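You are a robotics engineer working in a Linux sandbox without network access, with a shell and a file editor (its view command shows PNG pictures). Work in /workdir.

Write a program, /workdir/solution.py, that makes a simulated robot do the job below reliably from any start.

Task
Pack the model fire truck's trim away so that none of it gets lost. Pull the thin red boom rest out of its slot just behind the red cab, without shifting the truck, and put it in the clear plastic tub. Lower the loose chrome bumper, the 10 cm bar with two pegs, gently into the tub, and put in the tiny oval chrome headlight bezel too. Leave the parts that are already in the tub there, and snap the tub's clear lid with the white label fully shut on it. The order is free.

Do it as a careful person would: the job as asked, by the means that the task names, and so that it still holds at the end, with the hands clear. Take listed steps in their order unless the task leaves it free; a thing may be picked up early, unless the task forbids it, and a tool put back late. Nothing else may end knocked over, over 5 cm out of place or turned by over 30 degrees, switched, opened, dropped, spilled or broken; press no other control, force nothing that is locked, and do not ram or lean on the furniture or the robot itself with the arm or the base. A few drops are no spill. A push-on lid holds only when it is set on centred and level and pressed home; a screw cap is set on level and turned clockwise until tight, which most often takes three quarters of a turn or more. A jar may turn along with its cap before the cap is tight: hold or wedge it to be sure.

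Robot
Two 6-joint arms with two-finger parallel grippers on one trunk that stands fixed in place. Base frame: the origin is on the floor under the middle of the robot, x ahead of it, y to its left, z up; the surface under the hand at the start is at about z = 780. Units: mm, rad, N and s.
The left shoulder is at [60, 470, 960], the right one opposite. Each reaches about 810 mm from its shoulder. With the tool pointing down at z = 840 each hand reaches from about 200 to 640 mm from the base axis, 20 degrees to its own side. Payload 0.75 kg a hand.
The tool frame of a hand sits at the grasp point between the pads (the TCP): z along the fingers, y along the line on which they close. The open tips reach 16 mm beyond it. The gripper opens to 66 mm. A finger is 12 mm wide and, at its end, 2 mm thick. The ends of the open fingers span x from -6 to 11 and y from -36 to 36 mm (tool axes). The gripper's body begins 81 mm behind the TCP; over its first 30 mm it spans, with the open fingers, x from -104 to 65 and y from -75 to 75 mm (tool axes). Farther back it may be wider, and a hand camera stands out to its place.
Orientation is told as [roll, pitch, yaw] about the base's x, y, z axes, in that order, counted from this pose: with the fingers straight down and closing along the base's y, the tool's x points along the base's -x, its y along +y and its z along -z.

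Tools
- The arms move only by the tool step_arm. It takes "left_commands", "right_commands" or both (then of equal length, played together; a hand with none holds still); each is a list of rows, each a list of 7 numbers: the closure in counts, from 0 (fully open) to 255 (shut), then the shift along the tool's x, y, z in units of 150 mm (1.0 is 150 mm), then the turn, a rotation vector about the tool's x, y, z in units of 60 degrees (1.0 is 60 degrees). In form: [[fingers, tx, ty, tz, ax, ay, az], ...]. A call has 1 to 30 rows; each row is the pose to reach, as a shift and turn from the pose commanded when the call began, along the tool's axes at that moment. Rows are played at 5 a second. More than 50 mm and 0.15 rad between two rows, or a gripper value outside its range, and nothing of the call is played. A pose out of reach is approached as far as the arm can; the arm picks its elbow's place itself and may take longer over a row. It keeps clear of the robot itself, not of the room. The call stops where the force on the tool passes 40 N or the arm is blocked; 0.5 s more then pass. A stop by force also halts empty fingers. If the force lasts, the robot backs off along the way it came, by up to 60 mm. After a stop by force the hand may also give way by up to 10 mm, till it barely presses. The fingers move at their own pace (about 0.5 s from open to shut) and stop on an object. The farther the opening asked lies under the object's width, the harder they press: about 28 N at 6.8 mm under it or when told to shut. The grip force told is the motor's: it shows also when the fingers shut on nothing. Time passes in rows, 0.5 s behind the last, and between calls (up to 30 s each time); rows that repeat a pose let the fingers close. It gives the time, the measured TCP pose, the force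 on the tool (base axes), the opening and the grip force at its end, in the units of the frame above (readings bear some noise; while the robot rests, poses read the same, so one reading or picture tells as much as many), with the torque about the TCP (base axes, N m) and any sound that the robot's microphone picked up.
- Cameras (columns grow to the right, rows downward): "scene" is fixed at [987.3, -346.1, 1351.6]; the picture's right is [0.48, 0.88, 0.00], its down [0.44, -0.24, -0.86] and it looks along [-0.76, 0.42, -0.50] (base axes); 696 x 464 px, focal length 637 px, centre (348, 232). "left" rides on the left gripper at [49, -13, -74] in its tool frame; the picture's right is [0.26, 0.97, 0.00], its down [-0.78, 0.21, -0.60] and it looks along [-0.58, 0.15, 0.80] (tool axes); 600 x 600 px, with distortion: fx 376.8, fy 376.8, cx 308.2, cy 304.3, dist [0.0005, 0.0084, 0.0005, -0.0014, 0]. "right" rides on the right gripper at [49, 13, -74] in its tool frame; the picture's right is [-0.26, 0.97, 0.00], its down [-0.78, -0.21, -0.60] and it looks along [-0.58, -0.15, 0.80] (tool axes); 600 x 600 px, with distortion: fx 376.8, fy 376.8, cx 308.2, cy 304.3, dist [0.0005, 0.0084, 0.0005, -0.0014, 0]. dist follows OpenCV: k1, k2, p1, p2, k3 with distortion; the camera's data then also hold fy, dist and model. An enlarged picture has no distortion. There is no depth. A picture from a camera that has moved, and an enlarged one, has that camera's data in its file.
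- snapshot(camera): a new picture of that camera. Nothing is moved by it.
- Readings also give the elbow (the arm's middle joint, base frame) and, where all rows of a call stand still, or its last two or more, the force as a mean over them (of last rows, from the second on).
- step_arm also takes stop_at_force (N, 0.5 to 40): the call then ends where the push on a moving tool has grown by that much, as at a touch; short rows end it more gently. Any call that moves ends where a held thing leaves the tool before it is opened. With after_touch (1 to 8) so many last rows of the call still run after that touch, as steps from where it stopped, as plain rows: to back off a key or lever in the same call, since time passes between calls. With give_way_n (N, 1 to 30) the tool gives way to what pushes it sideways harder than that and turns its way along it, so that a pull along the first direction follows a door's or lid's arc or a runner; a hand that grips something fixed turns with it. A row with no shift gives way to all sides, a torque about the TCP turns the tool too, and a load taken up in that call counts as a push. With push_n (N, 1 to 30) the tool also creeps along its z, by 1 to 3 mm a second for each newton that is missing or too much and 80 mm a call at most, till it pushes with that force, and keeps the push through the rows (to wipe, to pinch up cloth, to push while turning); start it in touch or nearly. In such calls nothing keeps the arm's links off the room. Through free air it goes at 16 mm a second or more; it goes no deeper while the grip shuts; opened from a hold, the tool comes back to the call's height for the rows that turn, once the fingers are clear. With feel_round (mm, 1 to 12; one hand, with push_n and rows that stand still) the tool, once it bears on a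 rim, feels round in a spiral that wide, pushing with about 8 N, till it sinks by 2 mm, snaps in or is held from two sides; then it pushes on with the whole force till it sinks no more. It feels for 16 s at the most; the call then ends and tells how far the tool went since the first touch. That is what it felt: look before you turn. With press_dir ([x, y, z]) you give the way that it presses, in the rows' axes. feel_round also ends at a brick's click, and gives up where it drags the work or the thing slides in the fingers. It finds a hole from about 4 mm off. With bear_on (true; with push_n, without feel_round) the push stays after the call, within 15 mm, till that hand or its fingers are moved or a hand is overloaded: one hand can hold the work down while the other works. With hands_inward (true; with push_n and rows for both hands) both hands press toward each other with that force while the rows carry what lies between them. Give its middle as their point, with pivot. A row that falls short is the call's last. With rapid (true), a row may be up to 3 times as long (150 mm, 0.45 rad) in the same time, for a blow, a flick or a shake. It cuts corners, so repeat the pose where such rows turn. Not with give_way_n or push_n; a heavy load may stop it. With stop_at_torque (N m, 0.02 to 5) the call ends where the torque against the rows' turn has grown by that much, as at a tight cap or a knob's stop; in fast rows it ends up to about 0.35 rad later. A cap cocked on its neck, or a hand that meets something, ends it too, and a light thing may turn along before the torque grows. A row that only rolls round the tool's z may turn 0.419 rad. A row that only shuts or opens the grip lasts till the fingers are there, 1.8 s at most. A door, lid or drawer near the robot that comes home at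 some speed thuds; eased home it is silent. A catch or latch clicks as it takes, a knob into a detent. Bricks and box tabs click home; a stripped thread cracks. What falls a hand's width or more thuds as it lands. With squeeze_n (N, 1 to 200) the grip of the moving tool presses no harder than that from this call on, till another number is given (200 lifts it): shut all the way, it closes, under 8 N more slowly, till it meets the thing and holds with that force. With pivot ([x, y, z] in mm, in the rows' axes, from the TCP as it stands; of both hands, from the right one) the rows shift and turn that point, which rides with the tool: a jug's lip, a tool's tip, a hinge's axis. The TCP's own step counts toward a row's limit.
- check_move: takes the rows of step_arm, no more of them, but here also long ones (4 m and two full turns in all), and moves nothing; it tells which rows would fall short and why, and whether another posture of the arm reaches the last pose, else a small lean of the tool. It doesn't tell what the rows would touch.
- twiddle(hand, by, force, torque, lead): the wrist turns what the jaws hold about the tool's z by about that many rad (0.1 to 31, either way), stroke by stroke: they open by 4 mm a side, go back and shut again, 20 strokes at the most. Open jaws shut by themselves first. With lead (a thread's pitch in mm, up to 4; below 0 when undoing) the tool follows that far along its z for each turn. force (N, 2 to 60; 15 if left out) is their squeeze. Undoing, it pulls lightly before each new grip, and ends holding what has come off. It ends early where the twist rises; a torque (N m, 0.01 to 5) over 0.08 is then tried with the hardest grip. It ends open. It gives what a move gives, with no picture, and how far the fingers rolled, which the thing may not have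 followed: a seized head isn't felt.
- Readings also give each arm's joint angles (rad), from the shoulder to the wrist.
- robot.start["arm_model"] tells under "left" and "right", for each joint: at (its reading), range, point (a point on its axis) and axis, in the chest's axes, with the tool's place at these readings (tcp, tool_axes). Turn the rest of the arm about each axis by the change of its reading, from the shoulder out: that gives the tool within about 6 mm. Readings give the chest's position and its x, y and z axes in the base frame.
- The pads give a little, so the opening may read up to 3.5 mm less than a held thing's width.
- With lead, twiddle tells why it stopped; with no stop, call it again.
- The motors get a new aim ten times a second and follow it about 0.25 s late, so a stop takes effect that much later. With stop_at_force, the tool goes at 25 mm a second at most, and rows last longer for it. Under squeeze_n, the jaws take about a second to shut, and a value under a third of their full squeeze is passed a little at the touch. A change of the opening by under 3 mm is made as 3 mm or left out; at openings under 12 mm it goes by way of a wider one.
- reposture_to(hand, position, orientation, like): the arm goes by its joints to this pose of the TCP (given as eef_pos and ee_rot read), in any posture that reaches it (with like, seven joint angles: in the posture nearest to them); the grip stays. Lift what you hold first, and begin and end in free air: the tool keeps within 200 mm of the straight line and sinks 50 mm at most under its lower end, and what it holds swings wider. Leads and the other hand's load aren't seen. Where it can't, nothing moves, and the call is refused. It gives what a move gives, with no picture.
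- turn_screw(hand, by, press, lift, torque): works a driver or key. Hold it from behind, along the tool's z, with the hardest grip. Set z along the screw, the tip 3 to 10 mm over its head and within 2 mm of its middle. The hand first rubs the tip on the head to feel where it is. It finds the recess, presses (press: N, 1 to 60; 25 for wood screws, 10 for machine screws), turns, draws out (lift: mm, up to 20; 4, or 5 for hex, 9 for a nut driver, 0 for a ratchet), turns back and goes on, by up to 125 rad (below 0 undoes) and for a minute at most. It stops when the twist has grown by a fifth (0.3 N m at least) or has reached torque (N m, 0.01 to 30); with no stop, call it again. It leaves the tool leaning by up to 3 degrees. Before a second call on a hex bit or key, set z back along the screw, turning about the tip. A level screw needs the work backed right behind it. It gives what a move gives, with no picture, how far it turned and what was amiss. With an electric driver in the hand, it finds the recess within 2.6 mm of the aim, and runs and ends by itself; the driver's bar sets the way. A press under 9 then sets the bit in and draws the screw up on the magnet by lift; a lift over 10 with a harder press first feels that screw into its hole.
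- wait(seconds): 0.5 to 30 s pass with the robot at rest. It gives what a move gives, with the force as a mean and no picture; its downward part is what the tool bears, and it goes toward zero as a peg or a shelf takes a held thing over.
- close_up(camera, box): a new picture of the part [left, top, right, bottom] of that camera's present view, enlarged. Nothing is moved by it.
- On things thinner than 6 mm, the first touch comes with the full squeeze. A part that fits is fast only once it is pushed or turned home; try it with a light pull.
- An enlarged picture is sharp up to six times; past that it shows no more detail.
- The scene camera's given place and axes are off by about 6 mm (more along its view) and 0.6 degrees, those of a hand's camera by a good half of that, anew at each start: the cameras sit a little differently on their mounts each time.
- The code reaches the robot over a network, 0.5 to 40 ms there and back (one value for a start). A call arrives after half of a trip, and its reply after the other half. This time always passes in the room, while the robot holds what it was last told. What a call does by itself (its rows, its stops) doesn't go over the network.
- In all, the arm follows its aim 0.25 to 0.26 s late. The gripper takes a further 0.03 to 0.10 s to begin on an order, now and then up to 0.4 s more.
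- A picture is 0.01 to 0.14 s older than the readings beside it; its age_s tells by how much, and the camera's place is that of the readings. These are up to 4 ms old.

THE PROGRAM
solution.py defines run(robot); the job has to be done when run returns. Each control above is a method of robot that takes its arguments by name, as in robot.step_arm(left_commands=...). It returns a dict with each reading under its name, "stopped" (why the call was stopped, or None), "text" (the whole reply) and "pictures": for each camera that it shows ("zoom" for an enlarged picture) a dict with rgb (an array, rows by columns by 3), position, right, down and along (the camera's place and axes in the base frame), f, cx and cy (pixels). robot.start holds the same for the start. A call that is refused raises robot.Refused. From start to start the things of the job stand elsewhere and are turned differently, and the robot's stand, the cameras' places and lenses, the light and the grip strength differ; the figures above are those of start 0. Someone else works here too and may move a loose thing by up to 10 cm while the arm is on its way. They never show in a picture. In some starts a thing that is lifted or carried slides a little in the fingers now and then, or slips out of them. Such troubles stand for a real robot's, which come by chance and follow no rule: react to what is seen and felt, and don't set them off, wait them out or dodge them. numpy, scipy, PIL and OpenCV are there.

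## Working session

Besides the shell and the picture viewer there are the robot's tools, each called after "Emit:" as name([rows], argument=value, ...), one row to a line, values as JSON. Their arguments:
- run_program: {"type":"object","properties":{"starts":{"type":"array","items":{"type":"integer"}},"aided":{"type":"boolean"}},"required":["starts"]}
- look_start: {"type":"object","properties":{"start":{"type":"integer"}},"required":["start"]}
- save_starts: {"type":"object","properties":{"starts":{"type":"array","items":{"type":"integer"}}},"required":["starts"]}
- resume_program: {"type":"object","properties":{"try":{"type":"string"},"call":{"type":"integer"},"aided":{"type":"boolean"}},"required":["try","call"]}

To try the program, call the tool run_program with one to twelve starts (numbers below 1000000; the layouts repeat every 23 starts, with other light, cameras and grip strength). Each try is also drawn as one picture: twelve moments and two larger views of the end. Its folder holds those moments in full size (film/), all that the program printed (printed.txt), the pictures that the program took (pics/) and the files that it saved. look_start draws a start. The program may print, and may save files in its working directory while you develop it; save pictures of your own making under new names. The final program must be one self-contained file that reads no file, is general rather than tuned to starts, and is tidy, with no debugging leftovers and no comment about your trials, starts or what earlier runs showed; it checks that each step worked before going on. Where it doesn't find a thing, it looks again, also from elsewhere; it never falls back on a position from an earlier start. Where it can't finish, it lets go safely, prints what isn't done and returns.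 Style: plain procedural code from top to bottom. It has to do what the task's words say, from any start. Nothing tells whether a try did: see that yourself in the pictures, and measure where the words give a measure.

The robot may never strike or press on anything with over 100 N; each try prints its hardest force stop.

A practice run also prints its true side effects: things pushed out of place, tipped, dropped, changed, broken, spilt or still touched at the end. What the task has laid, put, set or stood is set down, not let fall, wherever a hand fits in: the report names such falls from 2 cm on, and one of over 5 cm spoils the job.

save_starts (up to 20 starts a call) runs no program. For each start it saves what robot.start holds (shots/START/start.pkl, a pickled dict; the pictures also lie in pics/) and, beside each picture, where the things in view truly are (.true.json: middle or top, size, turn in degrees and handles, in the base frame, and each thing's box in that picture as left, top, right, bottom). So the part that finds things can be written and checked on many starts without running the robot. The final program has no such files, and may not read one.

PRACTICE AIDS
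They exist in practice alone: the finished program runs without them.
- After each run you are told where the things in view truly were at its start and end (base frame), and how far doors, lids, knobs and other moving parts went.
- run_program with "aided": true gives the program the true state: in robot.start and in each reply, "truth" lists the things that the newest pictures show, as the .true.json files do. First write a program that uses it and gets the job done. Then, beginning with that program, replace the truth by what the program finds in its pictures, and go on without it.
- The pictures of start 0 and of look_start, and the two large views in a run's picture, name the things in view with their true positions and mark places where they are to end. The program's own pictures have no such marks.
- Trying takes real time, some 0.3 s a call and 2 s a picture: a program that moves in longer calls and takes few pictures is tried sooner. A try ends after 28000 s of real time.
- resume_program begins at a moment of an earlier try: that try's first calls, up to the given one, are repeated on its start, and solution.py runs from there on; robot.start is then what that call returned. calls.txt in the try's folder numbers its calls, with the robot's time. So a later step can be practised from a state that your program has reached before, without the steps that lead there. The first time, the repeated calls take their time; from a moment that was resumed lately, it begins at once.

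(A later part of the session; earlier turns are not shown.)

View /workdir/dev/lids047.png

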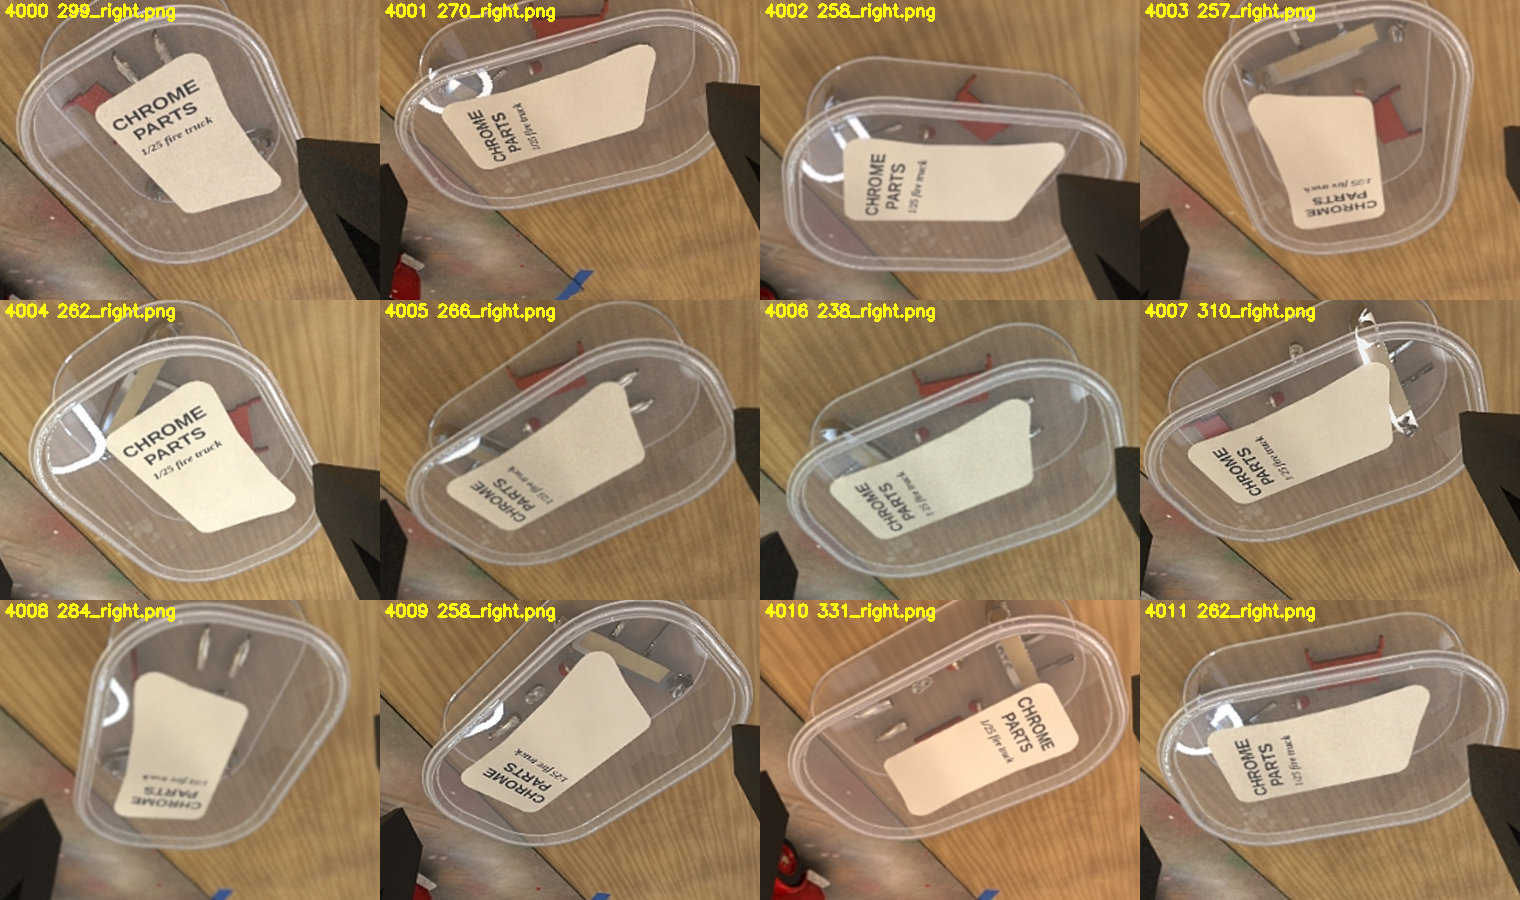

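```bash
cd /workdir; for s in $(seq 4000 4011); do echo -n "$s: "; grep snapshot runs/047_start$s/calls.txt | tail -1; done
cat > solution.py <<'E'
def run(robot):
    for thing in robot.start.get("truth", []):
        text = str(thing)
        if any(word in text for word in ("tub", "fire truck", "extinguisher", "beacon")):
            print(text[:150])
E
md5sum solution_047.py
```

```text
4000: 259 478.6 s snapshot
4001: 235 436.8 s snapshot
4002: 222 414.8 s snapshot
4003: 222 403.8 s snapshot
4004: 225 422.0 s snapshot
4005: 228 410.4 s snapshot
4006: 203 363.4 s snapshot
4007: 269 508.6 s snapshot
4008: 246 462.3 s snapshot
4009: 223 407.4 s snapshot
4010: 290 537.5 s snapshot
4011: 226 416.7 s snapshot
5f2c7f2dab7f39d297d58d675ee67e16  solution_047.py
```

View /workdir/runs/047_start4007/film.png

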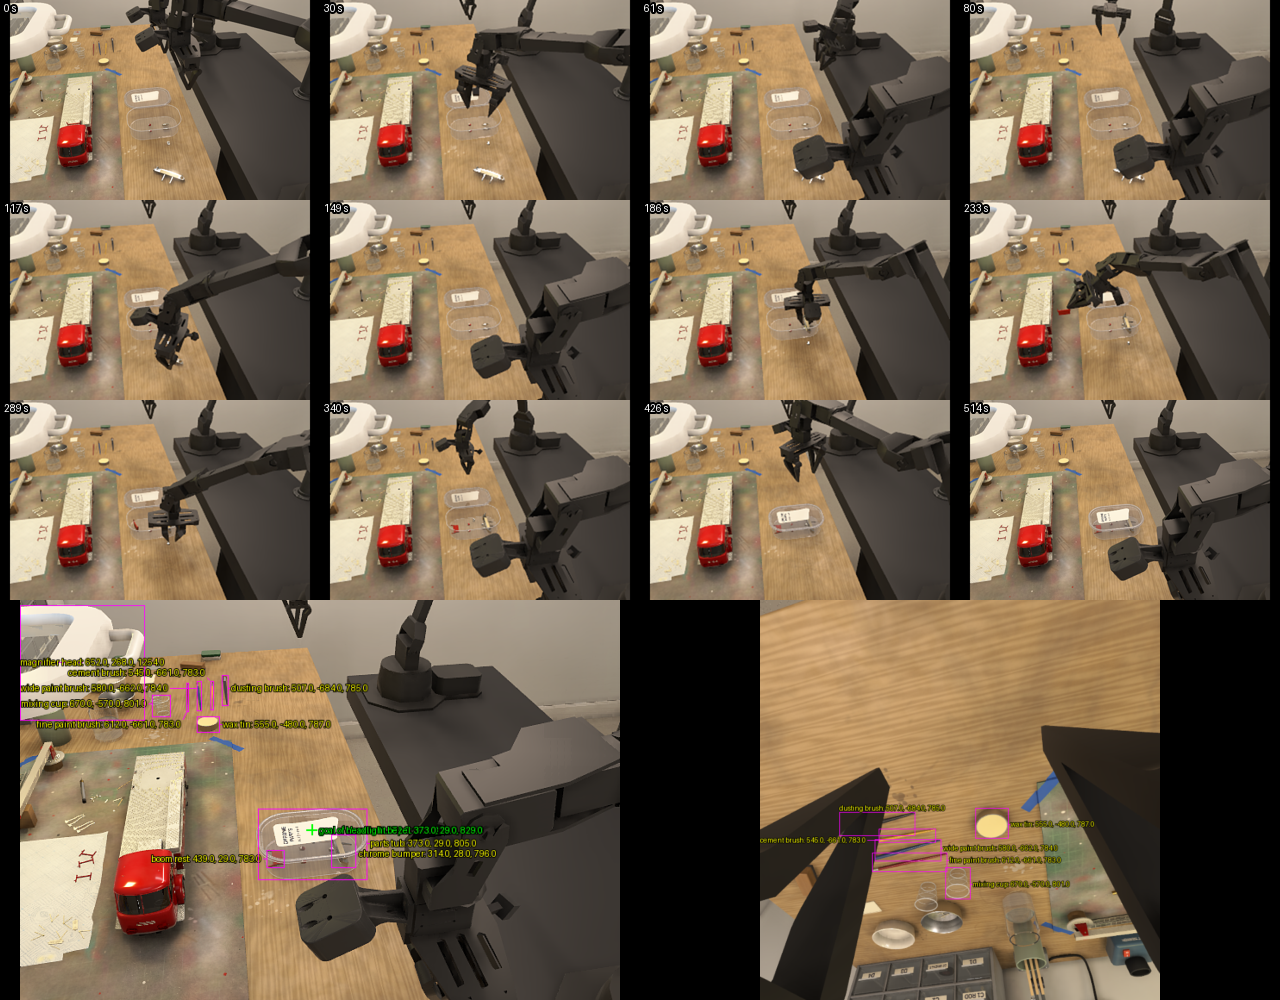

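Emit:
resume_program(try="047_start4007", call=269, aided=true)

```text
start 4007: the program ran to its end; ended at 509 s after 0 calls; force stops 0; side effects: none; picture: runs/048_start4007/film.png
truly, at the start (base frame, mm): boom rest middle [638.0, 53.0, 854.0], turned -89.0 degrees; parts tub middle [380.0, 30.0, 805.0], turned -90.0 degrees; chrome bumper middle [372.0, 248.0, 792.0], turned 58.0 degrees; headlight bezel middle [345.0, 115.0, 782.0], turned 84.0 degrees; tub lid middle [380.0, -150.0, 783.0], turned -90.0 degrees; model extinguisher middle [337.0, 25.0, 785.0], turned -84.0 degrees; roof beacon middle [395.0, 18.0, 786.0], turned -94.0 degrees; model extinguisher middle [339.0, 47.0, 785.0], turned -94.0 degrees; roof beacon middle [397.0, 50.0, 786.0], turned -94.0 degrees; rear left wheel middle [608.0, -175.0, 804.0], turned to -0.0 degrees (shut 0.0, open 360.0); front left wheel middle [595.0, 104.0, 804.0], turned to -0.0 degrees (shut 0.0, open 360.0); truck cab middle [637.0, 128.0, 841.0], turned -89.0 degrees; model fire truck middle [640.0, -49.0, 824.0], turned -89.0 degrees; magnifier head middle [652.0, 268.0, 1254.0], turned to -0.0 degrees (shut -15.0, open 60.0)
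truly, at the end (base frame, mm): boom rest middle [439.0, 29.0, 783.0], turned -177.0 degrees; parts tub middle [373.0, 29.0, 805.0], turned -91.0 degrees; chrome bumper middle [314.0, 28.0, 796.0], turned -178.0 degrees; headlight bezel middle [365.0, -5.0, 783.0], turned 75.0 degrees; tub lid middle [373.0, 29.0, 828.0], turned -91.0 degrees; roof beacon middle [389.0, 16.0, 786.0], turned -92.0 degrees; model extinguisher middle [329.0, 25.0, 785.0], turned -84.0 degrees; model extinguisher middle [331.0, 46.0, 785.0], turned -94.0 degrees; roof beacon middle [392.0, 49.0, 786.0], turned -94.0 degrees; clothes peg leg middle [521.0, 590.0, 790.0], turned to -0.0 degrees (shut 0.0, open 14.0); clothes peg middle [520.0, 585.0, 784.0], turned -95.0 degrees; clothes peg leg middle [550.0, 590.0, 790.0], turned to -0.0 degrees (shut 0.0, open 14.0); clothes peg middle [550.0, 585.0, 784.0], turned -87.0 degrees; model fire truck middle [640.0, -50.0, 824.0], turned -89.0 degrees; clothes peg leg middle [579.0, 590.0, 790.0], turned to -0.0 degrees (shut 0.0, open 14.0); clothes peg middle [580.0, 585.0, 784.0], turned -79.0 degrees
truly, parts that move: rear left wheel turns from 0 (shut) to 360 (open) degrees: -0 at the start, -0 to 0.4 on the way, 0.4 at the end; front left wheel turns from 0 (shut) to 360 (open) degrees: -0 at the start, -0 to 5.6 on the way, 0.4 at the end; magnifier head turns from -15 (shut) to 60 (open) degrees: -0 at the start, -0 to -0 on the way, -0 at the end; clothes peg leg turns from 0 (shut) to 14 (open) degrees: -0 at the start, -0 to -0 on the way, -0 at the end; clothes peg leg turns from 0 (shut) to 14 (open) degrees: -0 at the start, -0 to -0 on the way, -0 at the end; clothes peg leg turns from 0 (shut) to 14 (open) degrees: -0 at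 the start, -0 to -0 on the way, -0 at the end; clothes peg leg turns from 0 (shut) to 14 (open) degrees: -0 at the start, -0 to -0 on the way, -0 at the end
{'name': 'parts tub', 'centre': [373.0, 29.0, 805.0], 'size': [128.0, 184.0, 50.0], 'yaw': -91.0, 'tilt': 0, 'foot_top_z': [780.0, 830.0]}
{'name': 'tub lid', 'centre': [373.0, 29.0, 828.0], 'size': [132.0, 188.0, 7.0], 'yaw': -91.0, 'tilt': 0, 'foot_top_z': [824.0, 831.0]}
{'name': 'roof beacon', 'centre': [389.0, 16.0, 786.0], 'size': [9.0, 9.0, 12.0], 'yaw': -92.0, 'tilt': 104, 'foot_top_z': [778.0, 794.0]}
{'name': 'model extinguisher', 'centre': [329.0, 25.0, 785.0], 'size': [7.0, 25.0, 7.0], 'yaw': -84.0, 'tilt': 14, 'foot_top_z': [780.0, 789.0]}
{'name': 'model extinguisher', 'centre': [331.0, 46.0, 785.0], 'size': [7.0, 25.0, 7.0], 'yaw': -94.0, 'tilt': 15, 'foot_top_z': [780.0, 789.0]}
{'name': 'roof beacon', 'centre': [392.0, 49.0, 786.0], 'size': [9.0, 9.0, 12.0], 'yaw': -94.0, 'tilt': 104, 'foot_top_z': [779.0, 793.0]}
{'name': 'model fire truck', 'centre': [640.0, -50.0, 824.0], 'size': [452.0, 101.0, 66.0], 'yaw': -89.0, 'tilt': 0, 'foot_top_z': [790.0, 857.0]}
```

Emit:
resume_program(try="047_start4001", call=235, aided=true)

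```text
start 4001: the program ran to its end; ended at 437 s after 0 calls; force stops 0; side effects: none; picture: runs/049_start4001/film.png
truly, at the start (base frame, mm): boom rest middle [638.0, 53.0, 854.0], turned -89.0 degrees; parts tub middle [393.0, 28.0, 805.0], turned -101.0 degrees; chrome bumper middle [443.0, 263.0, 792.0], turned 13.0 degrees; headlight bezel middle [364.0, 278.0, 782.0], turned 102.0 degrees; model extinguisher middle [350.0, 31.0, 785.0], turned -95.0 degrees; roof beacon middle [405.0, 13.0, 786.0], turned -105.0 degrees; model extinguisher middle [356.0, 52.0, 785.0], turned -105.0 degrees; tub lid middle [380.0, -150.0, 783.0], turned -90.0 degrees; roof beacon middle [413.0, 44.0, 786.0], turned -105.0 degrees; model fire truck middle [640.0, -49.0, 824.0], turned -89.0 degrees; rear left wheel middle [608.0, -175.0, 804.0], turned to -0.0 degrees (shut 0.0, open 360.0); front left wheel middle [595.0, 104.0, 804.0], turned to -0.0 degrees (shut 0.0, open 360.0); truck cab middle [637.0, 128.0, 841.0], turned -89.0 degrees; magnifier head middle [652.0, 268.0, 1254.0], turned to -0.0 degrees (shut -15.0, open 60.0)
truly, at the end (base frame, mm): boom rest middle [370.0, 1.0, 783.0], turned -128.0 degrees; parts tub middle [389.0, 33.0, 805.0], turned -101.0 degrees; chrome bumper middle [428.0, 28.0, 794.0], turned -160.0 degrees; headlight bezel middle [383.0, 56.0, 783.0], turned 170.0 degrees; tub lid middle [389.0, 33.0, 828.0], turned -100.0 degrees; roof beacon middle [400.0, 17.0, 786.0], turned -103.0 degrees; model extinguisher middle [346.0, 35.0, 785.0], turned -94.0 degrees; model extinguisher middle [351.0, 57.0, 785.0], turned -104.0 degrees; roof beacon middle [409.0, 50.0, 786.0], turned -105.0 degrees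; clothes peg leg middle [521.0, 590.0, 790.0], turned to -0.0 degrees (shut 0.0, open 14.0); clothes peg middle [520.0, 585.0, 784.0], turned -95.0 degrees; model fire truck middle [639.0, -47.0, 824.0], turned -89.0 degrees; clothes peg leg middle [550.0, 590.0, 790.0], turned to -0.0 degrees (shut 0.0, open 14.0); clothes peg middle [550.0, 585.0, 784.0], turned -87.0 degrees; clothes peg leg middle [579.0, 590.0, 790.0], turned to -0.0 degrees (shut 0.0, open 14.0); clothes peg middle [580.0, 585.0, 784.0], turned -79.0 degrees
truly, parts that move: rear left wheel turns from 0 (shut) to 360 (open) degrees: -0 at the start, -5.6 to -0 on the way, -5.6 at the end; front left wheel turns from 0 (shut) to 360 (open) degrees: -0 at the start, -5.6 to -0 on the way, -5.6 at the end; magnifier head turns from -15 (shut) to 60 (open) degrees: -0 at the start, -0 to -0 on the way, -0 at the end; clothes peg leg turns from 0 (shut) to 14 (open) degrees: -0 at the start, -0 to -0 on the way, -0 at the end; clothes peg leg turns from 0 (shut) to 14 (open) degrees: -0 at the start, -0 to -0 on the way, -0 at the end; clothes peg leg turns from 0 (shut) to 14 (open) degrees: -0 at the start, -0 to -0 on the way, -0 at the end; clothes peg leg turns from 0 (shut) to 14 (open) degrees: -0 at the start, -0 to -0 on the way, -0 at the end
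{'name': 'parts tub', 'centre': [389.0, 33.0, 805.0], 'size': [128.0, 184.0, 50.0], 'yaw': -101.0, 'tilt': 0, 'foot_top_z': [780.0, 830.0]}
{'name': 'tub lid', 'centre': [389.0, 33.0, 828.0], 'size': [132.0, 188.0, 7.0], 'yaw': -100.0, 'tilt': 0, 'foot_top_z': [824.0, 831.0]}
{'name': 'roof beacon', 'centre': [400.0, 17.0, 786.0], 'size': [9.0, 9.0, 12.0], 'yaw': -103.0, 'tilt': 103, 'foot_top_z': [779.0, 794.0]}
{'name': 'model extinguisher', 'centre': [346.0, 35.0, 785.0], 'size': [7.0, 25.0, 7.0], 'yaw': -94.0, 'tilt': 27, 'foot_top_z': [780.0, 790.0]}
{'name': 'model extinguisher', 'centre': [351.0, 57.0, 785.0], 'size': [7.0, 25.0, 7.0], 'yaw': -104.0, 'tilt': 26, 'foot_top_z': [780.0, 790.0]}
{'name': 'roof beacon', 'centre': [409.0, 50.0, 786.0], 'size': [9.0, 9.0, 12.0], 'yaw': -105.0, 'tilt': 104, 'foot_top_z': [779.0, 793.0]}
{'name': 'model fire truck', 'centre': [639.0, -47.0, 824.0], 'size': [452.0, 101.0, 66.0], 'yaw': -89.0, 'tilt': 0, 'foot_top_z': [790.0, 857.0]}
```

Emit:
resume_program(try="047_start4002", call=222, aided=true)

```text
start 4002: the program ran to its end; ended at 415 s after 0 calls; force stops 0; side effects: none; picture: runs/050_start4002/film.png
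truly, at the start (base frame, mm): boom rest middle [638.0, 53.0, 854.0], turned -89.0 degrees; parts tub middle [414.0, 41.0, 805.0], turned -124.0 degrees; chrome bumper middle [376.0, 179.0, 792.0], turned -89.0 degrees; headlight bezel middle [433.0, 264.0, 782.0], turned -26.0 degrees; model extinguisher middle [389.0, 78.0, 785.0], turned -128.0 degrees; tub lid middle [380.0, -150.0, 783.0], turned -90.0 degrees; model extinguisher middle [376.0, 61.0, 785.0], turned -118.0 degrees; roof beacon middle [439.0, 48.0, 786.0], turned -128.0 degrees; roof beacon middle [419.0, 23.0, 786.0], turned -128.0 degrees; truck cab middle [637.0, 128.0, 841.0], turned -89.0 degrees; front left wheel middle [595.0, 104.0, 804.0], turned to -0.0 degrees (shut 0.0, open 360.0); model fire truck middle [640.0, -49.0, 824.0], turned -89.0 degrees; rear left wheel middle [608.0, -175.0, 804.0], turned to -0.0 degrees (shut 0.0, open 360.0)
truly, at the end (base frame, mm): boom rest middle [380.0, 31.0, 783.0], turned -172.0 degrees; parts tub middle [409.0, 45.0, 805.0], turned -124.0 degrees; chrome bumper middle [443.0, 25.0, 794.0], turned 176.0 degrees; headlight bezel middle [413.0, 66.0, 783.0], turned -34.0 degrees; tub lid middle [409.0, 45.0, 828.0], turned -124.0 degrees; roof beacon middle [413.0, 26.0, 786.0], turned -127.0 degrees; roof beacon middle [434.0, 52.0, 786.0], turned -129.0 degrees; model extinguisher middle [371.0, 65.0, 785.0], turned -118.0 degrees; model extinguisher middle [384.0, 83.0, 785.0], turned -128.0 degrees; rear left wheel middle [608.0, -175.0, 804.0], turned to -5.5 degrees (shut 0.0, open 360.0); model fire truck middle [640.0, -50.0, 824.0], turned -89.0 degrees; clothes peg leg middle [521.0, 590.0, 790.0], turned to -0.0 degrees (shut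 0.0, open 14.0); clothes peg middle [520.0, 585.0, 784.0], turned -95.0 degrees; clothes peg leg middle [550.0, 590.0, 790.0], turned to -0.0 degrees (shut 0.0, open 14.0); clothes peg middle [550.0, 585.0, 784.0], turned -87.0 degrees; front left wheel middle [595.0, 103.0, 804.0], turned to 0.1 degrees (shut 0.0, open 360.0)
truly, parts that move: front left wheel turns from 0 (shut) to 360 (open) degrees: -0 at the start, -5.6 to 5 on the way, 0.1 at the end; rear left wheel turns from 0 (shut) to 360 (open) degrees: -0 at the start, -5.6 to -0 on the way, -5.5 at the end; clothes peg leg turns from 0 (shut) to 14 (open) degrees: -0 at the start, -0 to -0 on the way, -0 at the end; clothes peg leg turns from 0 (shut) to 14 (open) degrees: -0 at the start, -0 to -0 on the way, -0 at the end
{'name': 'parts tub', 'centre': [409.0, 45.0, 805.0], 'size': [128.0, 184.0, 50.0], 'yaw': -124.0, 'tilt': 0, 'foot_top_z': [780.0, 830.0]}
{'name': 'tub lid', 'centre': [409.0, 45.0, 828.0], 'size': [132.0, 188.0, 7.0], 'yaw': -124.0, 'tilt': 0, 'foot_top_z': [824.0, 831.0]}
{'name': 'roof beacon', 'centre': [413.0, 26.0, 786.0], 'size': [9.0, 9.0, 12.0], 'yaw': -127.0, 'tilt': 104, 'foot_top_z': [778.0, 794.0]}
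{'name': 'roof beacon', 'centre': [434.0, 52.0, 786.0], 'size': [9.0, 9.0, 12.0], 'yaw': -129.0, 'tilt': 104, 'foot_top_z': [779.0, 793.0]}
{'name': 'model extinguisher', 'centre': [371.0, 65.0, 785.0], 'size': [7.0, 25.0, 7.0], 'yaw': -118.0, 'tilt': 10, 'foot_top_z': [781.0, 789.0]}
{'name': 'model extinguisher', 'centre': [384.0, 83.0, 785.0], 'size': [7.0, 25.0, 7.0], 'yaw': -128.0, 'tilt': 10, 'foot_top_z': [781.0, 789.0]}
{'name': 'model fire truck', 'centre': [640.0, -50.0, 824.0], 'size': [452.0, 101.0, 66.0], 'yaw': -89.0, 'tilt': 0, 'foot_top_z': [790.0, 857.0]}
```

Emit:
resume_program(try="047_start4003", call=222, aided=true)

```text
start 4003: the program ran to its end; ended at 404 s after 0 calls; force stops 0; side effects: none; picture: runs/051_start4003/film.png
truly, at the start (base frame, mm): boom rest middle [638.0, 53.0, 854.0], turned -89.0 degrees; parts tub middle [378.0, 47.0, 805.0], turned 162.0 degrees; chrome bumper middle [458.0, 224.0, 792.0], turned 156.0 degrees; headlight bezel middle [248.0, 230.0, 782.0], turned -175.0 degrees; roof beacon middle [392.0, 25.0, 786.0], turned 158.0 degrees; roof beacon middle [362.0, 37.0, 786.0], turned 158.0 degrees; tub lid middle [380.0, -150.0, 783.0], turned -90.0 degrees; model extinguisher middle [407.0, 81.0, 785.0], turned 158.0 degrees; model extinguisher middle [386.0, 89.0, 785.0], turned 168.0 degrees; magnifier head middle [652.0, 268.0, 1254.0], turned to -0.0 degrees (shut -15.0, open 60.0); model fire truck middle [640.0, -49.0, 824.0], turned -89.0 degrees; rear left wheel middle [608.0, -175.0, 804.0], turned to -0.0 degrees (shut 0.0, open 360.0); front left wheel middle [595.0, 104.0, 804.0], turned to -0.0 degrees (shut 0.0, open 360.0); truck cab middle [637.0, 128.0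, 841.0], turned -89.0 degrees
truly, at the end (base frame, mm): boom rest middle [351.0, 74.0, 783.0], turned -12.0 degrees; parts tub middle [377.0, 49.0, 805.0], turned 162.0 degrees; chrome bumper middle [366.0, -4.0, 794.0], turned -93.0 degrees; tub lid middle [377.0, 49.0, 828.0], turned -18.0 degrees; roof beacon middle [391.0, 26.0, 786.0], turned 157.0 degrees; roof beacon middle [360.0, 39.0, 786.0], turned 160.0 degrees; model extinguisher middle [406.0, 82.0, 785.0], turned 158.0 degrees; model extinguisher middle [385.0, 90.0, 785.0], turned 168.0 degrees; clothes peg leg middle [521.0, 590.0, 790.0], turned to -0.0 degrees (shut 0.0, open 14.0); clothes peg middle [520.0, 585.0, 784.0], turned -95.0 degrees; rear left wheel middle [608.0, -174.0, 804.0], turned to -1.7 degrees (shut 0.0, open 360.0); clothes peg leg middle [550.0, 590.0, 790.0], turned to -0.0 degrees (shut 0.0, open 14.0); clothes peg middle [550.0, 585.0, 784.0], turned -87.0 degrees; model fire truck middle [640.0, -49.0, 824.0], turned -89.0 degrees; clothes peg leg middle [579.0, 590.0, 790.0], turned to -0.0 degrees (shut 0.0, open 14.0); clothes peg middle [580.0, 585.0, 784.0], turned -79.0 degrees
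truly, parts that move: magnifier head turns from -15 (shut) to 60 (open) degrees: -0 at the start, -0 to -0 on the way, -0 at the end; rear left wheel turns from 0 (shut) to 360 (open) degrees: -0 at the start, -1.7 to 4.6 on the way, -1.7 at the end; front left wheel turns from 0 (shut) to 360 (open) degrees: -0 at the start, -1.7 to 4.6 on the way, -1.7 at the end; clothes peg leg turns from 0 (shut) to 14 (open) degrees: -0 at the start, -0 to -0 on the way, -0 at the end; clothes peg leg turns from 0 (shut) to 14 (open) degrees: -0 at the start, -0 to -0 on the way, -0 at the end; clothes peg leg turns from 0 (shut) to 14 (open) degrees: -0 at the start, -0 to -0 on the way, -0 at the end
{'name': 'parts tub', 'centre': [377.0, 49.0, 805.0], 'size': [128.0, 184.0, 50.0], 'yaw': 162.0, 'tilt': 0, 'foot_top_z': [780.0, 830.0]}
{'name': 'tub lid', 'centre': [377.0, 49.0, 828.0], 'size': [132.0, 188.0, 7.0], 'yaw': -18.0, 'tilt': 0, 'foot_top_z': [824.0, 831.0]}
{'name': 'roof beacon', 'centre': [391.0, 26.0, 786.0], 'size': [9.0, 9.0, 12.0], 'yaw': 157.0, 'tilt': 104, 'foot_top_z': [779.0, 793.0]}
{'name': 'roof beacon', 'centre': [360.0, 39.0, 786.0], 'size': [9.0, 9.0, 12.0], 'yaw': 160.0, 'tilt': 104, 'foot_top_z': [779.0, 794.0]}
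{'name': 'model extinguisher', 'centre': [406.0, 82.0, 785.0], 'size': [7.0, 25.0, 7.0], 'yaw': 158.0, 'tilt': 9, 'foot_top_z': [781.0, 789.0]}
{'name': 'model extinguisher', 'centre': [385.0, 90.0, 785.0], 'size': [7.0, 25.0, 7.0], 'yaw': 168.0, 'tilt': 9, 'foot_top_z': [781.0, 789.0]}
{'name': 'model fire truck', 'centre': [640.0, -49.0, 824.0], 'size': [452.0, 101.0, 66.0], 'yaw': -89.0, 'tilt': 0, 'foot_top_z': [790.0, 857.0]}
```

Emit:
resume_program(try="047_start4004", call=225, aided=true)

```text
start 4004: the program ran to its end; ended at 422 s after 0 calls; force stops 0; side effects: none; picture: runs/052_start4004/film.png
truly, at the start (base frame, mm): boom rest middle [638.0, 53.0, 854.0], turned -89.0 degrees; parts tub middle [405.0, 39.0, 805.0], turned -171.0 degrees; chrome bumper middle [348.0, 218.0, 792.0], turned 177.0 degrees; headlight bezel middle [295.0, 220.0, 782.0], turned 55.0 degrees; tub lid middle [380.0, -150.0, 783.0], turned -90.0 degrees; roof beacon middle [395.0, 23.0, 786.0], turned -175.0 degrees; roof beacon middle [427.0, 25.0, 786.0], turned -175.0 degrees; model extinguisher middle [394.0, 80.0, 785.0], turned -165.0 degrees; model extinguisher middle [416.0, 82.0, 785.0], turned -175.0 degrees; rear left wheel middle [608.0, -175.0, 804.0], turned to -0.0 degrees (shut 0.0, open 360.0); model fire truck middle [640.0, -49.0, 824.0], turned -89.0 degrees; front left wheel middle [595.0, 104.0, 804.0], turned to -0.0 degrees (shut 0.0, open 360.0); truck cab middle [637.0, 128.0, 841.0], turned -89.0 degrees
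truly, at the end (base frame, mm): boom rest middle [362.0, 57.0, 783.0], turned 162.0 degrees; parts tub middle [396.0, 44.0, 805.0], turned -172.0 degrees; chrome bumper middle [403.0, 5.0, 794.0], turned 128.0 degrees; headlight bezel middle [413.0, 56.0, 783.0], turned 98.0 degrees; tub lid middle [396.0, 44.0, 828.0], turned -172.0 degrees; roof beacon middle [385.0, 28.0, 786.0], turned -174.0 degrees; roof beacon middle [418.0, 30.0, 786.0], turned -177.0 degrees; model extinguisher middle [386.0, 85.0, 785.0], turned -166.0 degrees; model extinguisher middle [408.0, 87.0, 785.0], turned -176.0 degrees; rear left wheel middle [608.0, -174.0, 804.0], turned to -2.1 degrees (shut 0.0, open 360.0); model fire truck middle [640.0, -49.0, 824.0], turned -89.0 degrees; clothes peg leg middle [521.0, 590.0, 790.0], turned to -0.0 degrees (shut 0.0, open 14.0); clothes peg middle [520.0, 585.0, 784.0], turned -95.0 degrees; clothes peg leg middle [550.0, 590.0, 790.0], turned to -0.0 degrees (shut 0.0, open 14.0); clothes peg middle [550.0, 585.0, 784.0], turned -87.0 degrees; front left wheel middle [595.0, 105.0, 804.0], turned to -2.1 degrees (shut 0.0, open 360.0)
truly, parts that move: rear left wheel turns from 0 (shut) to 360 (open) degrees: -0 at the start, -2.1 to 5.4 on the way, -2.1 at the end; front left wheel turns from 0 (shut) to 360 (open) degrees: -0 at the start, -2.1 to 5.4 on the way, -2.1 at the end; clothes peg leg turns from 0 (shut) to 14 (open) degrees: -0 at the start, -0 to -0 on the way, -0 at the end; clothes peg leg turns from 0 (shut) to 14 (open) degrees: -0 at the start, -0 to -0 on the way, -0 at the end
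{'name': 'parts tub', 'centre': [396.0, 44.0, 805.0], 'size': [128.0, 184.0, 50.0], 'yaw': -172.0, 'tilt': 0, 'foot_top_z': [780.0, 830.0]}
{'name': 'tub lid', 'centre': [396.0, 44.0, 828.0], 'size': [132.0, 188.0, 7.0], 'yaw': -172.0, 'tilt': 0, 'foot_top_z': [824.0, 831.0]}
{'name': 'roof beacon', 'centre': [385.0, 28.0, 786.0], 'size': [9.0, 9.0, 12.0], 'yaw': -174.0, 'tilt': 104, 'foot_top_z': [778.0, 794.0]}
{'name': 'roof beacon', 'centre': [418.0, 30.0, 786.0], 'size': [9.0, 9.0, 12.0], 'yaw': -177.0, 'tilt': 104, 'foot_top_z': [779.0, 793.0]}
{'name': 'model extinguisher', 'centre': [386.0, 85.0, 785.0], 'size': [7.0, 25.0, 7.0], 'yaw': -166.0, 'tilt': 0, 'foot_top_z': [781.0, 789.0]}
{'name': 'model extinguisher', 'centre': [408.0, 87.0, 785.0], 'size': [7.0, 25.0, 7.0], 'yaw': -176.0, 'tilt': 2, 'foot_top_z': [781.0, 789.0]}
{'name': 'model fire truck', 'centre': [640.0, -49.0, 824.0], 'size': [452.0, 101.0, 66.0], 'yaw': -89.0, 'tilt': 0, 'foot_top_z': [790.0, 857.0]}
```

Emit:
resume_program(try="047_start4005", call=228, aided=true)

```text
start 4005: the program ran to its end; ended at 410 s after 0 calls; force stops 0; side effects: none; picture: runs/053_start4005/film.png
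truly, at the start (base frame, mm): boom rest middle [638.0, 54.0, 854.0], turned -89.0 degrees; parts tub middle [368.0, 36.0, 805.0], turned -80.0 degrees; chrome bumper middle [335.0, 272.0, 792.0], turned -18.0 degrees; headlight bezel middle [449.0, 150.0, 782.0], turned -24.0 degrees; tub lid middle [380.0, -150.0, 783.0], turned -90.0 degrees; model extinguisher middle [327.0, 23.0, 785.0], turned -74.0 degrees; roof beacon middle [381.0, 59.0, 786.0], turned -84.0 degrees; model extinguisher middle [324.0, 45.0, 785.0], turned -84.0 degrees; roof beacon middle [385.0, 27.0, 786.0], turned -84.0 degrees; magnifier head middle [651.0, 268.0, 1254.0], turned to -0.0 degrees (shut -15.0, open 60.0); truck cab middle [637.0, 128.0, 841.0], turned -89.0 degrees; front left wheel middle [595.0, 104.0, 804.0], turned to -0.0 degrees (shut 0.0, open 360.0); front right wheel middle [679.0, 106.0, 804.0], turned to -0.0 degrees (shut 0.0, open 360.0); rear left wheel middle [608.0, -175.0, 804.0], turned to -0.0 degrees (shut 0.0, open 360.0); model fire truck middle [640.0, -49.0, 824.0], turned -89.0 degrees
truly, at the end (base frame, mm): boom rest middle [361.0, 4.0, 783.0], turned -106.0 degrees; parts tub middle [369.0, 40.0, 805.0], turned -80.0 degrees; chrome bumper middle [424.0, 51.0, 794.0], turned 26.0 degrees; headlight bezel middle [356.0, 56.0, 783.0], turned -170.0 degrees; tub lid middle [369.0, 40.0, 828.0], turned -81.0 degrees; model extinguisher middle [328.0, 26.0, 785.0], turned -74.0 degrees; roof beacon middle [385.0, 29.0, 786.0], turned -83.0 degrees; model extinguisher middle [326.0, 48.0, 785.0], turned -84.0 degrees; roof beacon middle [382.0, 62.0, 786.0], turned -85.0 degrees; clothes peg leg middle [520.0, 590.0, 790.0], turned to -0.0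 degrees (shut 0.0, open 14.0); clothes peg middle [520.0, 585.0, 784.0], turned -95.0 degrees; clothes peg leg middle [550.0, 590.0, 790.0], turned to -0.0 degrees (shut 0.0, open 14.0); clothes peg middle [550.0, 585.0, 784.0], turned -87.0 degrees; clothes peg leg middle [579.0, 590.0, 790.0], turned to -0.0 degrees (shut 0.0, open 14.0); model fire truck middle [640.0, -49.0, 824.0], turned -89.0 degrees; clothes peg middle [580.0, 585.0, 784.0], turned -79.0 degrees
truly, parts that move: magnifier head turns from -15 (shut) to 60 (open) degrees: -0 at the start, -0 to -0 on the way, -0 at the end; front left wheel turns from 0 (shut) to 360 (open) degrees: -0 at the start, -1.4 to 1.6 on the way, -1.4 at the end; front right wheel turns from 0 (shut) to 360 (open) degrees: -0 at the start, -1.4 to 1.6 on the way, -1.4 at the end; rear left wheel turns from 0 (shut) to 360 (open) degrees: -0 at the start, -1.4 to -0 on the way, -1.4 at the end; clothes peg leg turns from 0 (shut) to 14 (open) degrees: -0 at the start, -0 to -0 on the way, -0 at the end; clothes peg leg turns from 0 (shut) to 14 (open) degrees: -0 at the start, -0 to -0 on the way, -0 at the end; clothes peg leg turns from 0 (shut) to 14 (open) degrees: -0 at the start, -0 to -0 on the way, -0 at the end; clothes peg leg turns from 0 (shut) to 14 (open) degrees: -0 at the start, -0 to -0 on the way, -0 at the end
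{'name': 'parts tub', 'centre': [369.0, 40.0, 805.0], 'size': [128.0, 184.0, 50.0], 'yaw': -80.0, 'tilt': 0, 'foot_top_z': [780.0, 830.0]}
{'name': 'tub lid', 'centre': [369.0, 40.0, 828.0], 'size': [132.0, 188.0, 7.0], 'yaw': -81.0, 'tilt': 0, 'foot_top_z': [824.0, 831.0]}
{'name': 'model extinguisher', 'centre': [328.0, 26.0, 785.0], 'size': [7.0, 25.0, 7.0], 'yaw': -74.0, 'tilt': 38, 'foot_top_z': [780.0, 790.0]}
{'name': 'roof beacon', 'centre': [385.0, 29.0, 786.0], 'size': [9.0, 9.0, 12.0], 'yaw': -83.0, 'tilt': 104, 'foot_top_z': [778.0, 794.0]}
{'name': 'model extinguisher', 'centre': [326.0, 48.0, 785.0], 'size': [7.0, 25.0, 7.0], 'yaw': -84.0, 'tilt': 39, 'foot_top_z': [780.0, 790.0]}
{'name': 'roof beacon', 'centre': [382.0, 62.0, 786.0], 'size': [9.0, 9.0, 12.0], 'yaw': -85.0, 'tilt': 104, 'foot_top_z': [780.0, 792.0]}
{'name': 'model fire truck', 'centre': [640.0, -49.0, 824.0], 'size': [452.0, 101.0, 66.0], 'yaw': -89.0, 'tilt': 0, 'foot_top_z': [790.0, 857.0]}
```

Emit:
resume_program(try="047_start4008", call=246, aided=true)

```text
start 4008: the program ran to its end; ended at 462 s after 0 calls; force stops 0; side effects: none; picture: runs/054_start4008/film.png
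truly, at the start (base frame, mm): boom rest middle [638.0, 53.0, 854.0], turned -89.0 degrees; parts tub middle [398.0, 48.0, 805.0], turned -42.0 degrees; chrome bumper middle [387.0, 283.0, 792.0], turned -16.0 degrees; headlight bezel middle [256.0, 284.0, 782.0], turned -63.0 degrees; model extinguisher middle [358.0, 29.0, 785.0], turned -46.0 degrees; model extinguisher middle [373.0, 13.0, 785.0], turned -36.0 degrees; tub lid middle [380.0, -150.0, 783.0], turned -90.0 degrees; roof beacon middle [395.0, 74.0, 786.0], turned -46.0 degrees; roof beacon middle [417.0, 51.0, 786.0], turned -46.0 degrees; magnifier head middle [652.0, 268.0, 1254.0], turned to -0.0 degrees (shut -15.0, open 60.0); truck cab middle [637.0, 128.0, 841.0], turned -89.0 degrees; front left wheel middle [595.0, 104.0, 804.0], turned to -0.0 degrees (shut 0.0, open 360.0); model fire truck middle [640.0, -49.0, 824.0], turned -89.0 degrees; rear left wheel middle [608.0, -175.0, 804.0], turned to -0.0 degrees (shut 0.0, open 360.0)
truly, at the end (base frame, mm): boom rest middle [418.0, 12.0, 795.0], turned 153.0 degrees; parts tub middle [401.0, 51.0, 805.0], turned -41.0 degrees; chrome bumper middle [436.0, 93.0, 794.0], turned 64.0 degrees; headlight bezel middle [384.0, 56.0, 783.0], turned -130.0 degrees; tub lid middle [401.0, 51.0, 828.0], turned -41.0 degrees; model extinguisher middle [377.0, 15.0, 785.0], turned -34.0 degrees; model extinguisher middle [361.0, 31.0, 785.0], turned -45.0 degrees; roof beacon middle [421.0, 53.0, 786.0], turned -42.0 degrees; roof beacon middle [397.0, 77.0, 786.0], turned -46.0 degrees; clothes peg leg middle [521.0, 590.0, 790.0], turned to -0.0 degrees (shut 0.0, open 14.0); clothes peg middle [520.0, 585.0, 784.0], turned -95.0 degrees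; model fire truck middle [640.0, -50.0, 824.0], turned -89.0 degrees; clothes peg leg middle [550.0, 590.0, 790.0], turned to -0.0 degrees (shut 0.0, open 14.0); clothes peg middle [550.0, 585.0, 784.0], turned -87.0 degrees; front left wheel middle [595.0, 103.0, 804.0], turned to 2.7 degrees (shut 0.0, open 360.0); clothes peg leg middle [579.0, 590.0, 790.0], turned to -0.0 degrees (shut 0.0, open 14.0)
truly, parts that move: magnifier head turns from -15 (shut) to 60 (open) degrees: -0 at the start, -0 to -0 on the way, -0 at the end; front left wheel turns from 0 (shut) to 360 (open) degrees: -0 at the start, -0 to 5.6 on the way, 2.7 at the end; rear left wheel turns from 0 (shut) to 360 (open) degrees: -0 at the start, -0 to 2.7 on the way, 2.7 at the end; clothes peg leg turns from 0 (shut) to 14 (open) degrees: -0 at the start, -0 to -0 on the way, -0 at the end; clothes peg leg turns from 0 (shut) to 14 (open) degrees: -0 at the start, -0 to -0 on the way, -0 at the end; clothes peg leg turns from 0 (shut) to 14 (open) degrees: -0 at the start, -0 to -0 on the way, -0 at the end; clothes peg leg turns from 0 (shut) to 14 (open) degrees: -0 at the start, -0 to -0 on the way, -0 at the end
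{'name': 'parts tub', 'centre': [401.0, 51.0, 805.0], 'size': [128.0, 184.0, 50.0], 'yaw': -41.0, 'tilt': 0, 'foot_top_z': [780.0, 830.0]}
{'name': 'tub lid', 'centre': [401.0, 51.0, 828.0], 'size': [132.0, 188.0, 7.0], 'yaw': -41.0, 'tilt': 0, 'foot_top_z': [824.0, 831.0]}
{'name': 'model extinguisher', 'centre': [377.0, 15.0, 785.0], 'size': [7.0, 25.0, 7.0], 'yaw': -34.0, 'tilt': 14, 'foot_top_z': [781.0, 789.0]}
{'name': 'model extinguisher', 'centre': [361.0, 31.0, 785.0], 'size': [7.0, 25.0, 7.0], 'yaw': -45.0, 'tilt': 15, 'foot_top_z': [781.0, 789.0]}
{'name': 'roof beacon', 'centre': [421.0, 53.0, 786.0], 'size': [9.0, 9.0, 12.0], 'yaw': -42.0, 'tilt': 104, 'foot_top_z': [778.0, 794.0]}
{'name': 'roof beacon', 'centre': [397.0, 77.0, 786.0], 'size': [9.0, 9.0, 12.0], 'yaw': -46.0, 'tilt': 104, 'foot_top_z': [779.0, 793.0]}
{'name': 'model fire truck', 'centre': [640.0, -50.0, 824.0], 'size': [452.0, 101.0, 66.0], 'yaw': -89.0, 'tilt': 0, 'foot_top_z': [790.0, 857.0]}
```

Emit:
resume_program(try="047_start4009", call=223, aided=true)

```text
start 4009: the program ran to its end; ended at 407 s after 0 calls; force stops 0; side effects: none; picture: runs/055_start4009/film.png
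truly, at the start (base frame, mm): boom rest middle [638.0, 53.0, 854.0], turned -89.0 degrees; parts tub middle [408.0, 41.0, 805.0], turned 110.0 degrees; chrome bumper middle [348.0, 275.0, 792.0], turned 161.0 degrees; headlight bezel middle [422.0, 259.0, 782.0], turned -19.0 degrees; tub lid middle [380.0, -150.0, 783.0], turned -90.0 degrees; roof beacon middle [399.0, 16.0, 786.0], turned 106.0 degrees; roof beacon middle [390.0, 47.0, 786.0], turned 106.0 degrees; model extinguisher middle [453.0, 39.0, 785.0], turned 106.0 degrees; model extinguisher middle [446.0, 60.0, 785.0], turned 116.0 degrees; magnifier head middle [652.0, 268.0, 1254.0], turned to -0.0 degrees (shut -15.0, open 60.0); rear left wheel middle [608.0, -175.0, 804.0], turned to -0.0 degrees (shut 0.0, open 360.0); model fire truck middle [640.0, -49.0, 824.0], turned -89.0 degrees; truck cab middle [637.0, 128.0, 841.0], turned -89.0 degrees; clothes peg leg middle [521.0, 590.0, 790.0], turned to -0.0 degrees (shut 0.0, open 14.0); front right wheel middle [679.0, 106.0, 804.0], turned to -0.0 degrees (shut 0.0, open 360.0); clothes peg middle [520.0, 585.0, 784.0], turned -95.0 degrees
truly, at the end (base frame, mm): parts tub middle [404.0, 42.0, 805.0], turned 110.0 degrees; chrome bumper middle [356.0, 19.0, 794.0], turned -145.0 degrees; headlight bezel middle [420.0, 27.0, 783.0], turned -160.0 degrees; tub lid middle [404.0, 42.0, 828.0], turned -70.0 degrees; roof beacon middle [395.0, 17.0, 786.0], turned 105.0 degrees; model extinguisher middle [449.0, 40.0, 785.0], turned 106.0 degrees; model extinguisher middle [442.0, 61.0, 785.0], turned 116.0 degrees; model fire truck middle [640.0, -50.0, 824.0], turned -89.0 degrees; clothes peg leg middle [521.0, 590.0, 790.0], turned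 to -0.0 degrees (shut 0.0, open 14.0); clothes peg middle [520.0, 585.0, 784.0], turned -95.0 degrees; clothes peg leg middle [550.0, 590.0, 790.0], turned to -0.0 degrees (shut 0.0, open 14.0); clothes peg middle [550.0, 585.0, 784.0], turned -87.0 degrees; clothes peg leg middle [579.0, 590.0, 790.0], turned to -0.0 degrees (shut 0.0, open 14.0); clothes peg middle [580.0, 585.0, 784.0], turned -79.0 degrees; truck cab middle [637.0, 127.0, 841.0], turned -89.0 degrees; front right wheel middle [680.0, 105.0, 804.0], turned to 2.7 degrees (shut 0.0, open 360.0)
truly, parts that move: magnifier head turns from -15 (shut) to 60 (open) degrees: -0 at the start, -0 to -0 on the way, -0 at the end; rear left wheel turns from 0 (shut) to 360 (open) degrees: -0 at the start, -0.7 to 5.6 on the way, 2.7 at the end; clothes peg leg turns from 0 (shut) to 14 (open) degrees: -0 at the start, -0 to -0 on the way, -0 at the end; front right wheel turns from 0 (shut) to 360 (open) degrees: -0 at the start, -0.7 to 5.6 on the way, 2.7 at the end; clothes peg leg turns from 0 (shut) to 14 (open) degrees: -0 at the start, -0 to -0 on the way, -0 at the end; clothes peg leg turns from 0 (shut) to 14 (open) degrees: -0 at the start, -0 to -0 on the way, -0 at the end; clothes peg leg turns from 0 (shut) to 14 (open) degrees: -0 at the start, -0 to -0 on the way, -0 at the end
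{'name': 'parts tub', 'centre': [404.0, 42.0, 805.0], 'size': [128.0, 184.0, 50.0], 'yaw': 110.0, 'tilt': 0, 'foot_top_z': [780.0, 830.0]}
{'name': 'tub lid', 'centre': [404.0, 42.0, 828.0], 'size': [132.0, 188.0, 7.0], 'yaw': -70.0, 'tilt': 0, 'foot_top_z': [824.0, 831.0]}
{'name': 'roof beacon', 'centre': [395.0, 17.0, 786.0], 'size': [9.0, 9.0, 12.0], 'yaw': 105.0, 'tilt': 104, 'foot_top_z': [779.0, 793.0]}
{'name': 'roof beacon', 'centre': [386.0, 50.0, 786.0], 'size': [9.0, 9.0, 12.0], 'yaw': 108.0, 'tilt': 104, 'foot_top_z': [779.0, 794.0]}
{'name': 'model extinguisher', 'centre': [449.0, 40.0, 785.0], 'size': [7.0, 25.0, 7.0], 'yaw': 106.0, 'tilt': 7, 'foot_top_z': [781.0, 789.0]}
{'name': 'model extinguisher', 'centre': [442.0, 61.0, 785.0], 'size': [7.0, 25.0, 7.0], 'yaw': 116.0, 'tilt': 5, 'foot_top_z': [781.0, 789.0]}
{'name': 'model fire truck', 'centre': [640.0, -50.0, 824.0], 'size': [452.0, 101.0, 66.0], 'yaw': -89.0, 'tilt': 0, 'foot_top_z': [790.0, 857.0]}
```

Emit:
resume_program(try="047_start4010", call=290, aided=true)

```text
start 4010: the program ran to its end; ended at 538 s after 0 calls; force stops 0; side effects: none; picture: runs/056_start4010/film.png
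truly, at the start (base frame, mm): boom rest middle [638.0, 53.0, 854.0], turned -89.0 degrees; parts tub middle [415.0, 28.0, 805.0], turned 94.0 degrees; chrome bumper middle [338.0, 299.0, 792.0], turned 32.0 degrees; headlight bezel middle [286.0, 122.0, 782.0], turned -151.0 degrees; roof beacon middle [400.0, 7.0, 786.0], turned 90.0 degrees; tub lid middle [380.0, -150.0, 783.0], turned -90.0 degrees; roof beacon middle [400.0, 39.0, 786.0], turned 90.0 degrees; model extinguisher middle [458.0, 14.0, 785.0], turned 90.0 degrees; model extinguisher middle [458.0, 36.0, 785.0], turned 100.0 degrees; model fire truck middle [640.0, -49.0, 824.0], turned -89.0 degrees; rear left wheel middle [608.0, -175.0, 804.0], turned to -0.0 degrees (shut 0.0, open 360.0); front left wheel middle [595.0, 104.0, 804.0], turned to -0.0 degrees (shut 0.0, open 360.0); truck cab middle [637.0, 128.0, 841.0], turned -89.0 degrees
truly, at the end (base frame, mm): boom rest middle [428.0, 67.0, 783.0], turned -90.0 degrees; parts tub middle [413.0, 34.0, 805.0], turned 94.0 degrees; chrome bumper middle [355.0, 28.0, 794.0], turned -176.0 degrees; headlight bezel middle [422.0, 15.0, 783.0], turned 19.0 degrees; tub lid middle [413.0, 34.0, 828.0], turned 94.0 degrees; roof beacon middle [398.0, 9.0, 786.0], turned 84.0 degrees; model extinguisher middle [456.0, 17.0, 785.0], turned 90.0 degrees; roof beacon middle [398.0, 45.0, 786.0], turned 92.0 degrees; model extinguisher middle [456.0, 39.0, 785.0], turned 100.0 degrees; model fire truck middle [640.0, -49.0, 824.0], turned -89.0 degrees; clothes peg leg middle [521.0, 590.0, 790.0], turned to -0.0 degrees (shut 0.0, open 14.0); clothes peg middle [520.0, 585.0, 784.0], turned -95.0 degrees; clothes peg leg middle [550.0, 590.0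, 790.0], turned to -0.0 degrees (shut 0.0, open 14.0); clothes peg middle [550.0, 585.0, 784.0], turned -87.0 degrees; front left wheel middle [595.0, 104.0, 804.0], turned to -0.1 degrees (shut 0.0, open 360.0); clothes peg leg middle [579.0, 590.0, 790.0], turned to -0.0 degrees (shut 0.0, open 14.0)
truly, parts that move: rear left wheel turns from 0 (shut) to 360 (open) degrees: -0 at the start, -0.4 to 4.5 on the way, -0.1 at the end; front left wheel turns from 0 (shut) to 360 (open) degrees: -0 at the start, -0.4 to 4.5 on the way, -0.1 at the end; clothes peg leg turns from 0 (shut) to 14 (open) degrees: -0 at the start, -0 to -0 on the way, -0 at the end; magnifier head turns from -15 (shut) to 60 (open) degrees: -0 at the start, -0 to -0 on the way, -0 at the end; clothes peg leg turns from 0 (shut) to 14 (open) degrees: -0 at the start, -0 to -0 on the way, -0 at the end; clothes peg leg turns from 0 (shut) to 14 (open) degrees: -0 at the start, -0 to -0 on the way, -0 at the end; clothes peg leg turns from 0 (shut) to 14 (open) degrees: -0 at the start, -0 to -0 on the way, -0 at the end
{'name': 'parts tub', 'centre': [413.0, 34.0, 805.0], 'size': [128.0, 184.0, 50.0], 'yaw': 94.0, 'tilt': 0, 'foot_top_z': [780.0, 830.0]}
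{'name': 'tub lid', 'centre': [413.0, 34.0, 828.0], 'size': [132.0, 188.0, 7.0], 'yaw': 94.0, 'tilt': 0, 'foot_top_z': [824.0, 831.0]}
{'name': 'roof beacon', 'centre': [398.0, 9.0, 786.0], 'size': [9.0, 9.0, 12.0], 'yaw': 84.0, 'tilt': 104, 'foot_top_z': [778.0, 794.0]}
{'name': 'model extinguisher', 'centre': [456.0, 17.0, 785.0], 'size': [7.0, 25.0, 7.0], 'yaw': 90.0, 'tilt': 8, 'foot_top_z': [781.0, 789.0]}
{'name': 'roof beacon', 'centre': [398.0, 45.0, 786.0], 'size': [9.0, 9.0, 12.0], 'yaw': 92.0, 'tilt': 103, 'foot_top_z': [778.0, 794.0]}
{'name': 'model extinguisher', 'centre': [456.0, 39.0, 785.0], 'size': [7.0, 25.0, 7.0], 'yaw': 100.0, 'tilt': 10, 'foot_top_z': [781.0, 789.0]}
{'name': 'model fire truck', 'centre': [640.0, -49.0, 824.0], 'size': [452.0, 101.0, 66.0], 'yaw': -89.0, 'tilt': 0, 'foot_top_z': [790.0, 857.0]}
```

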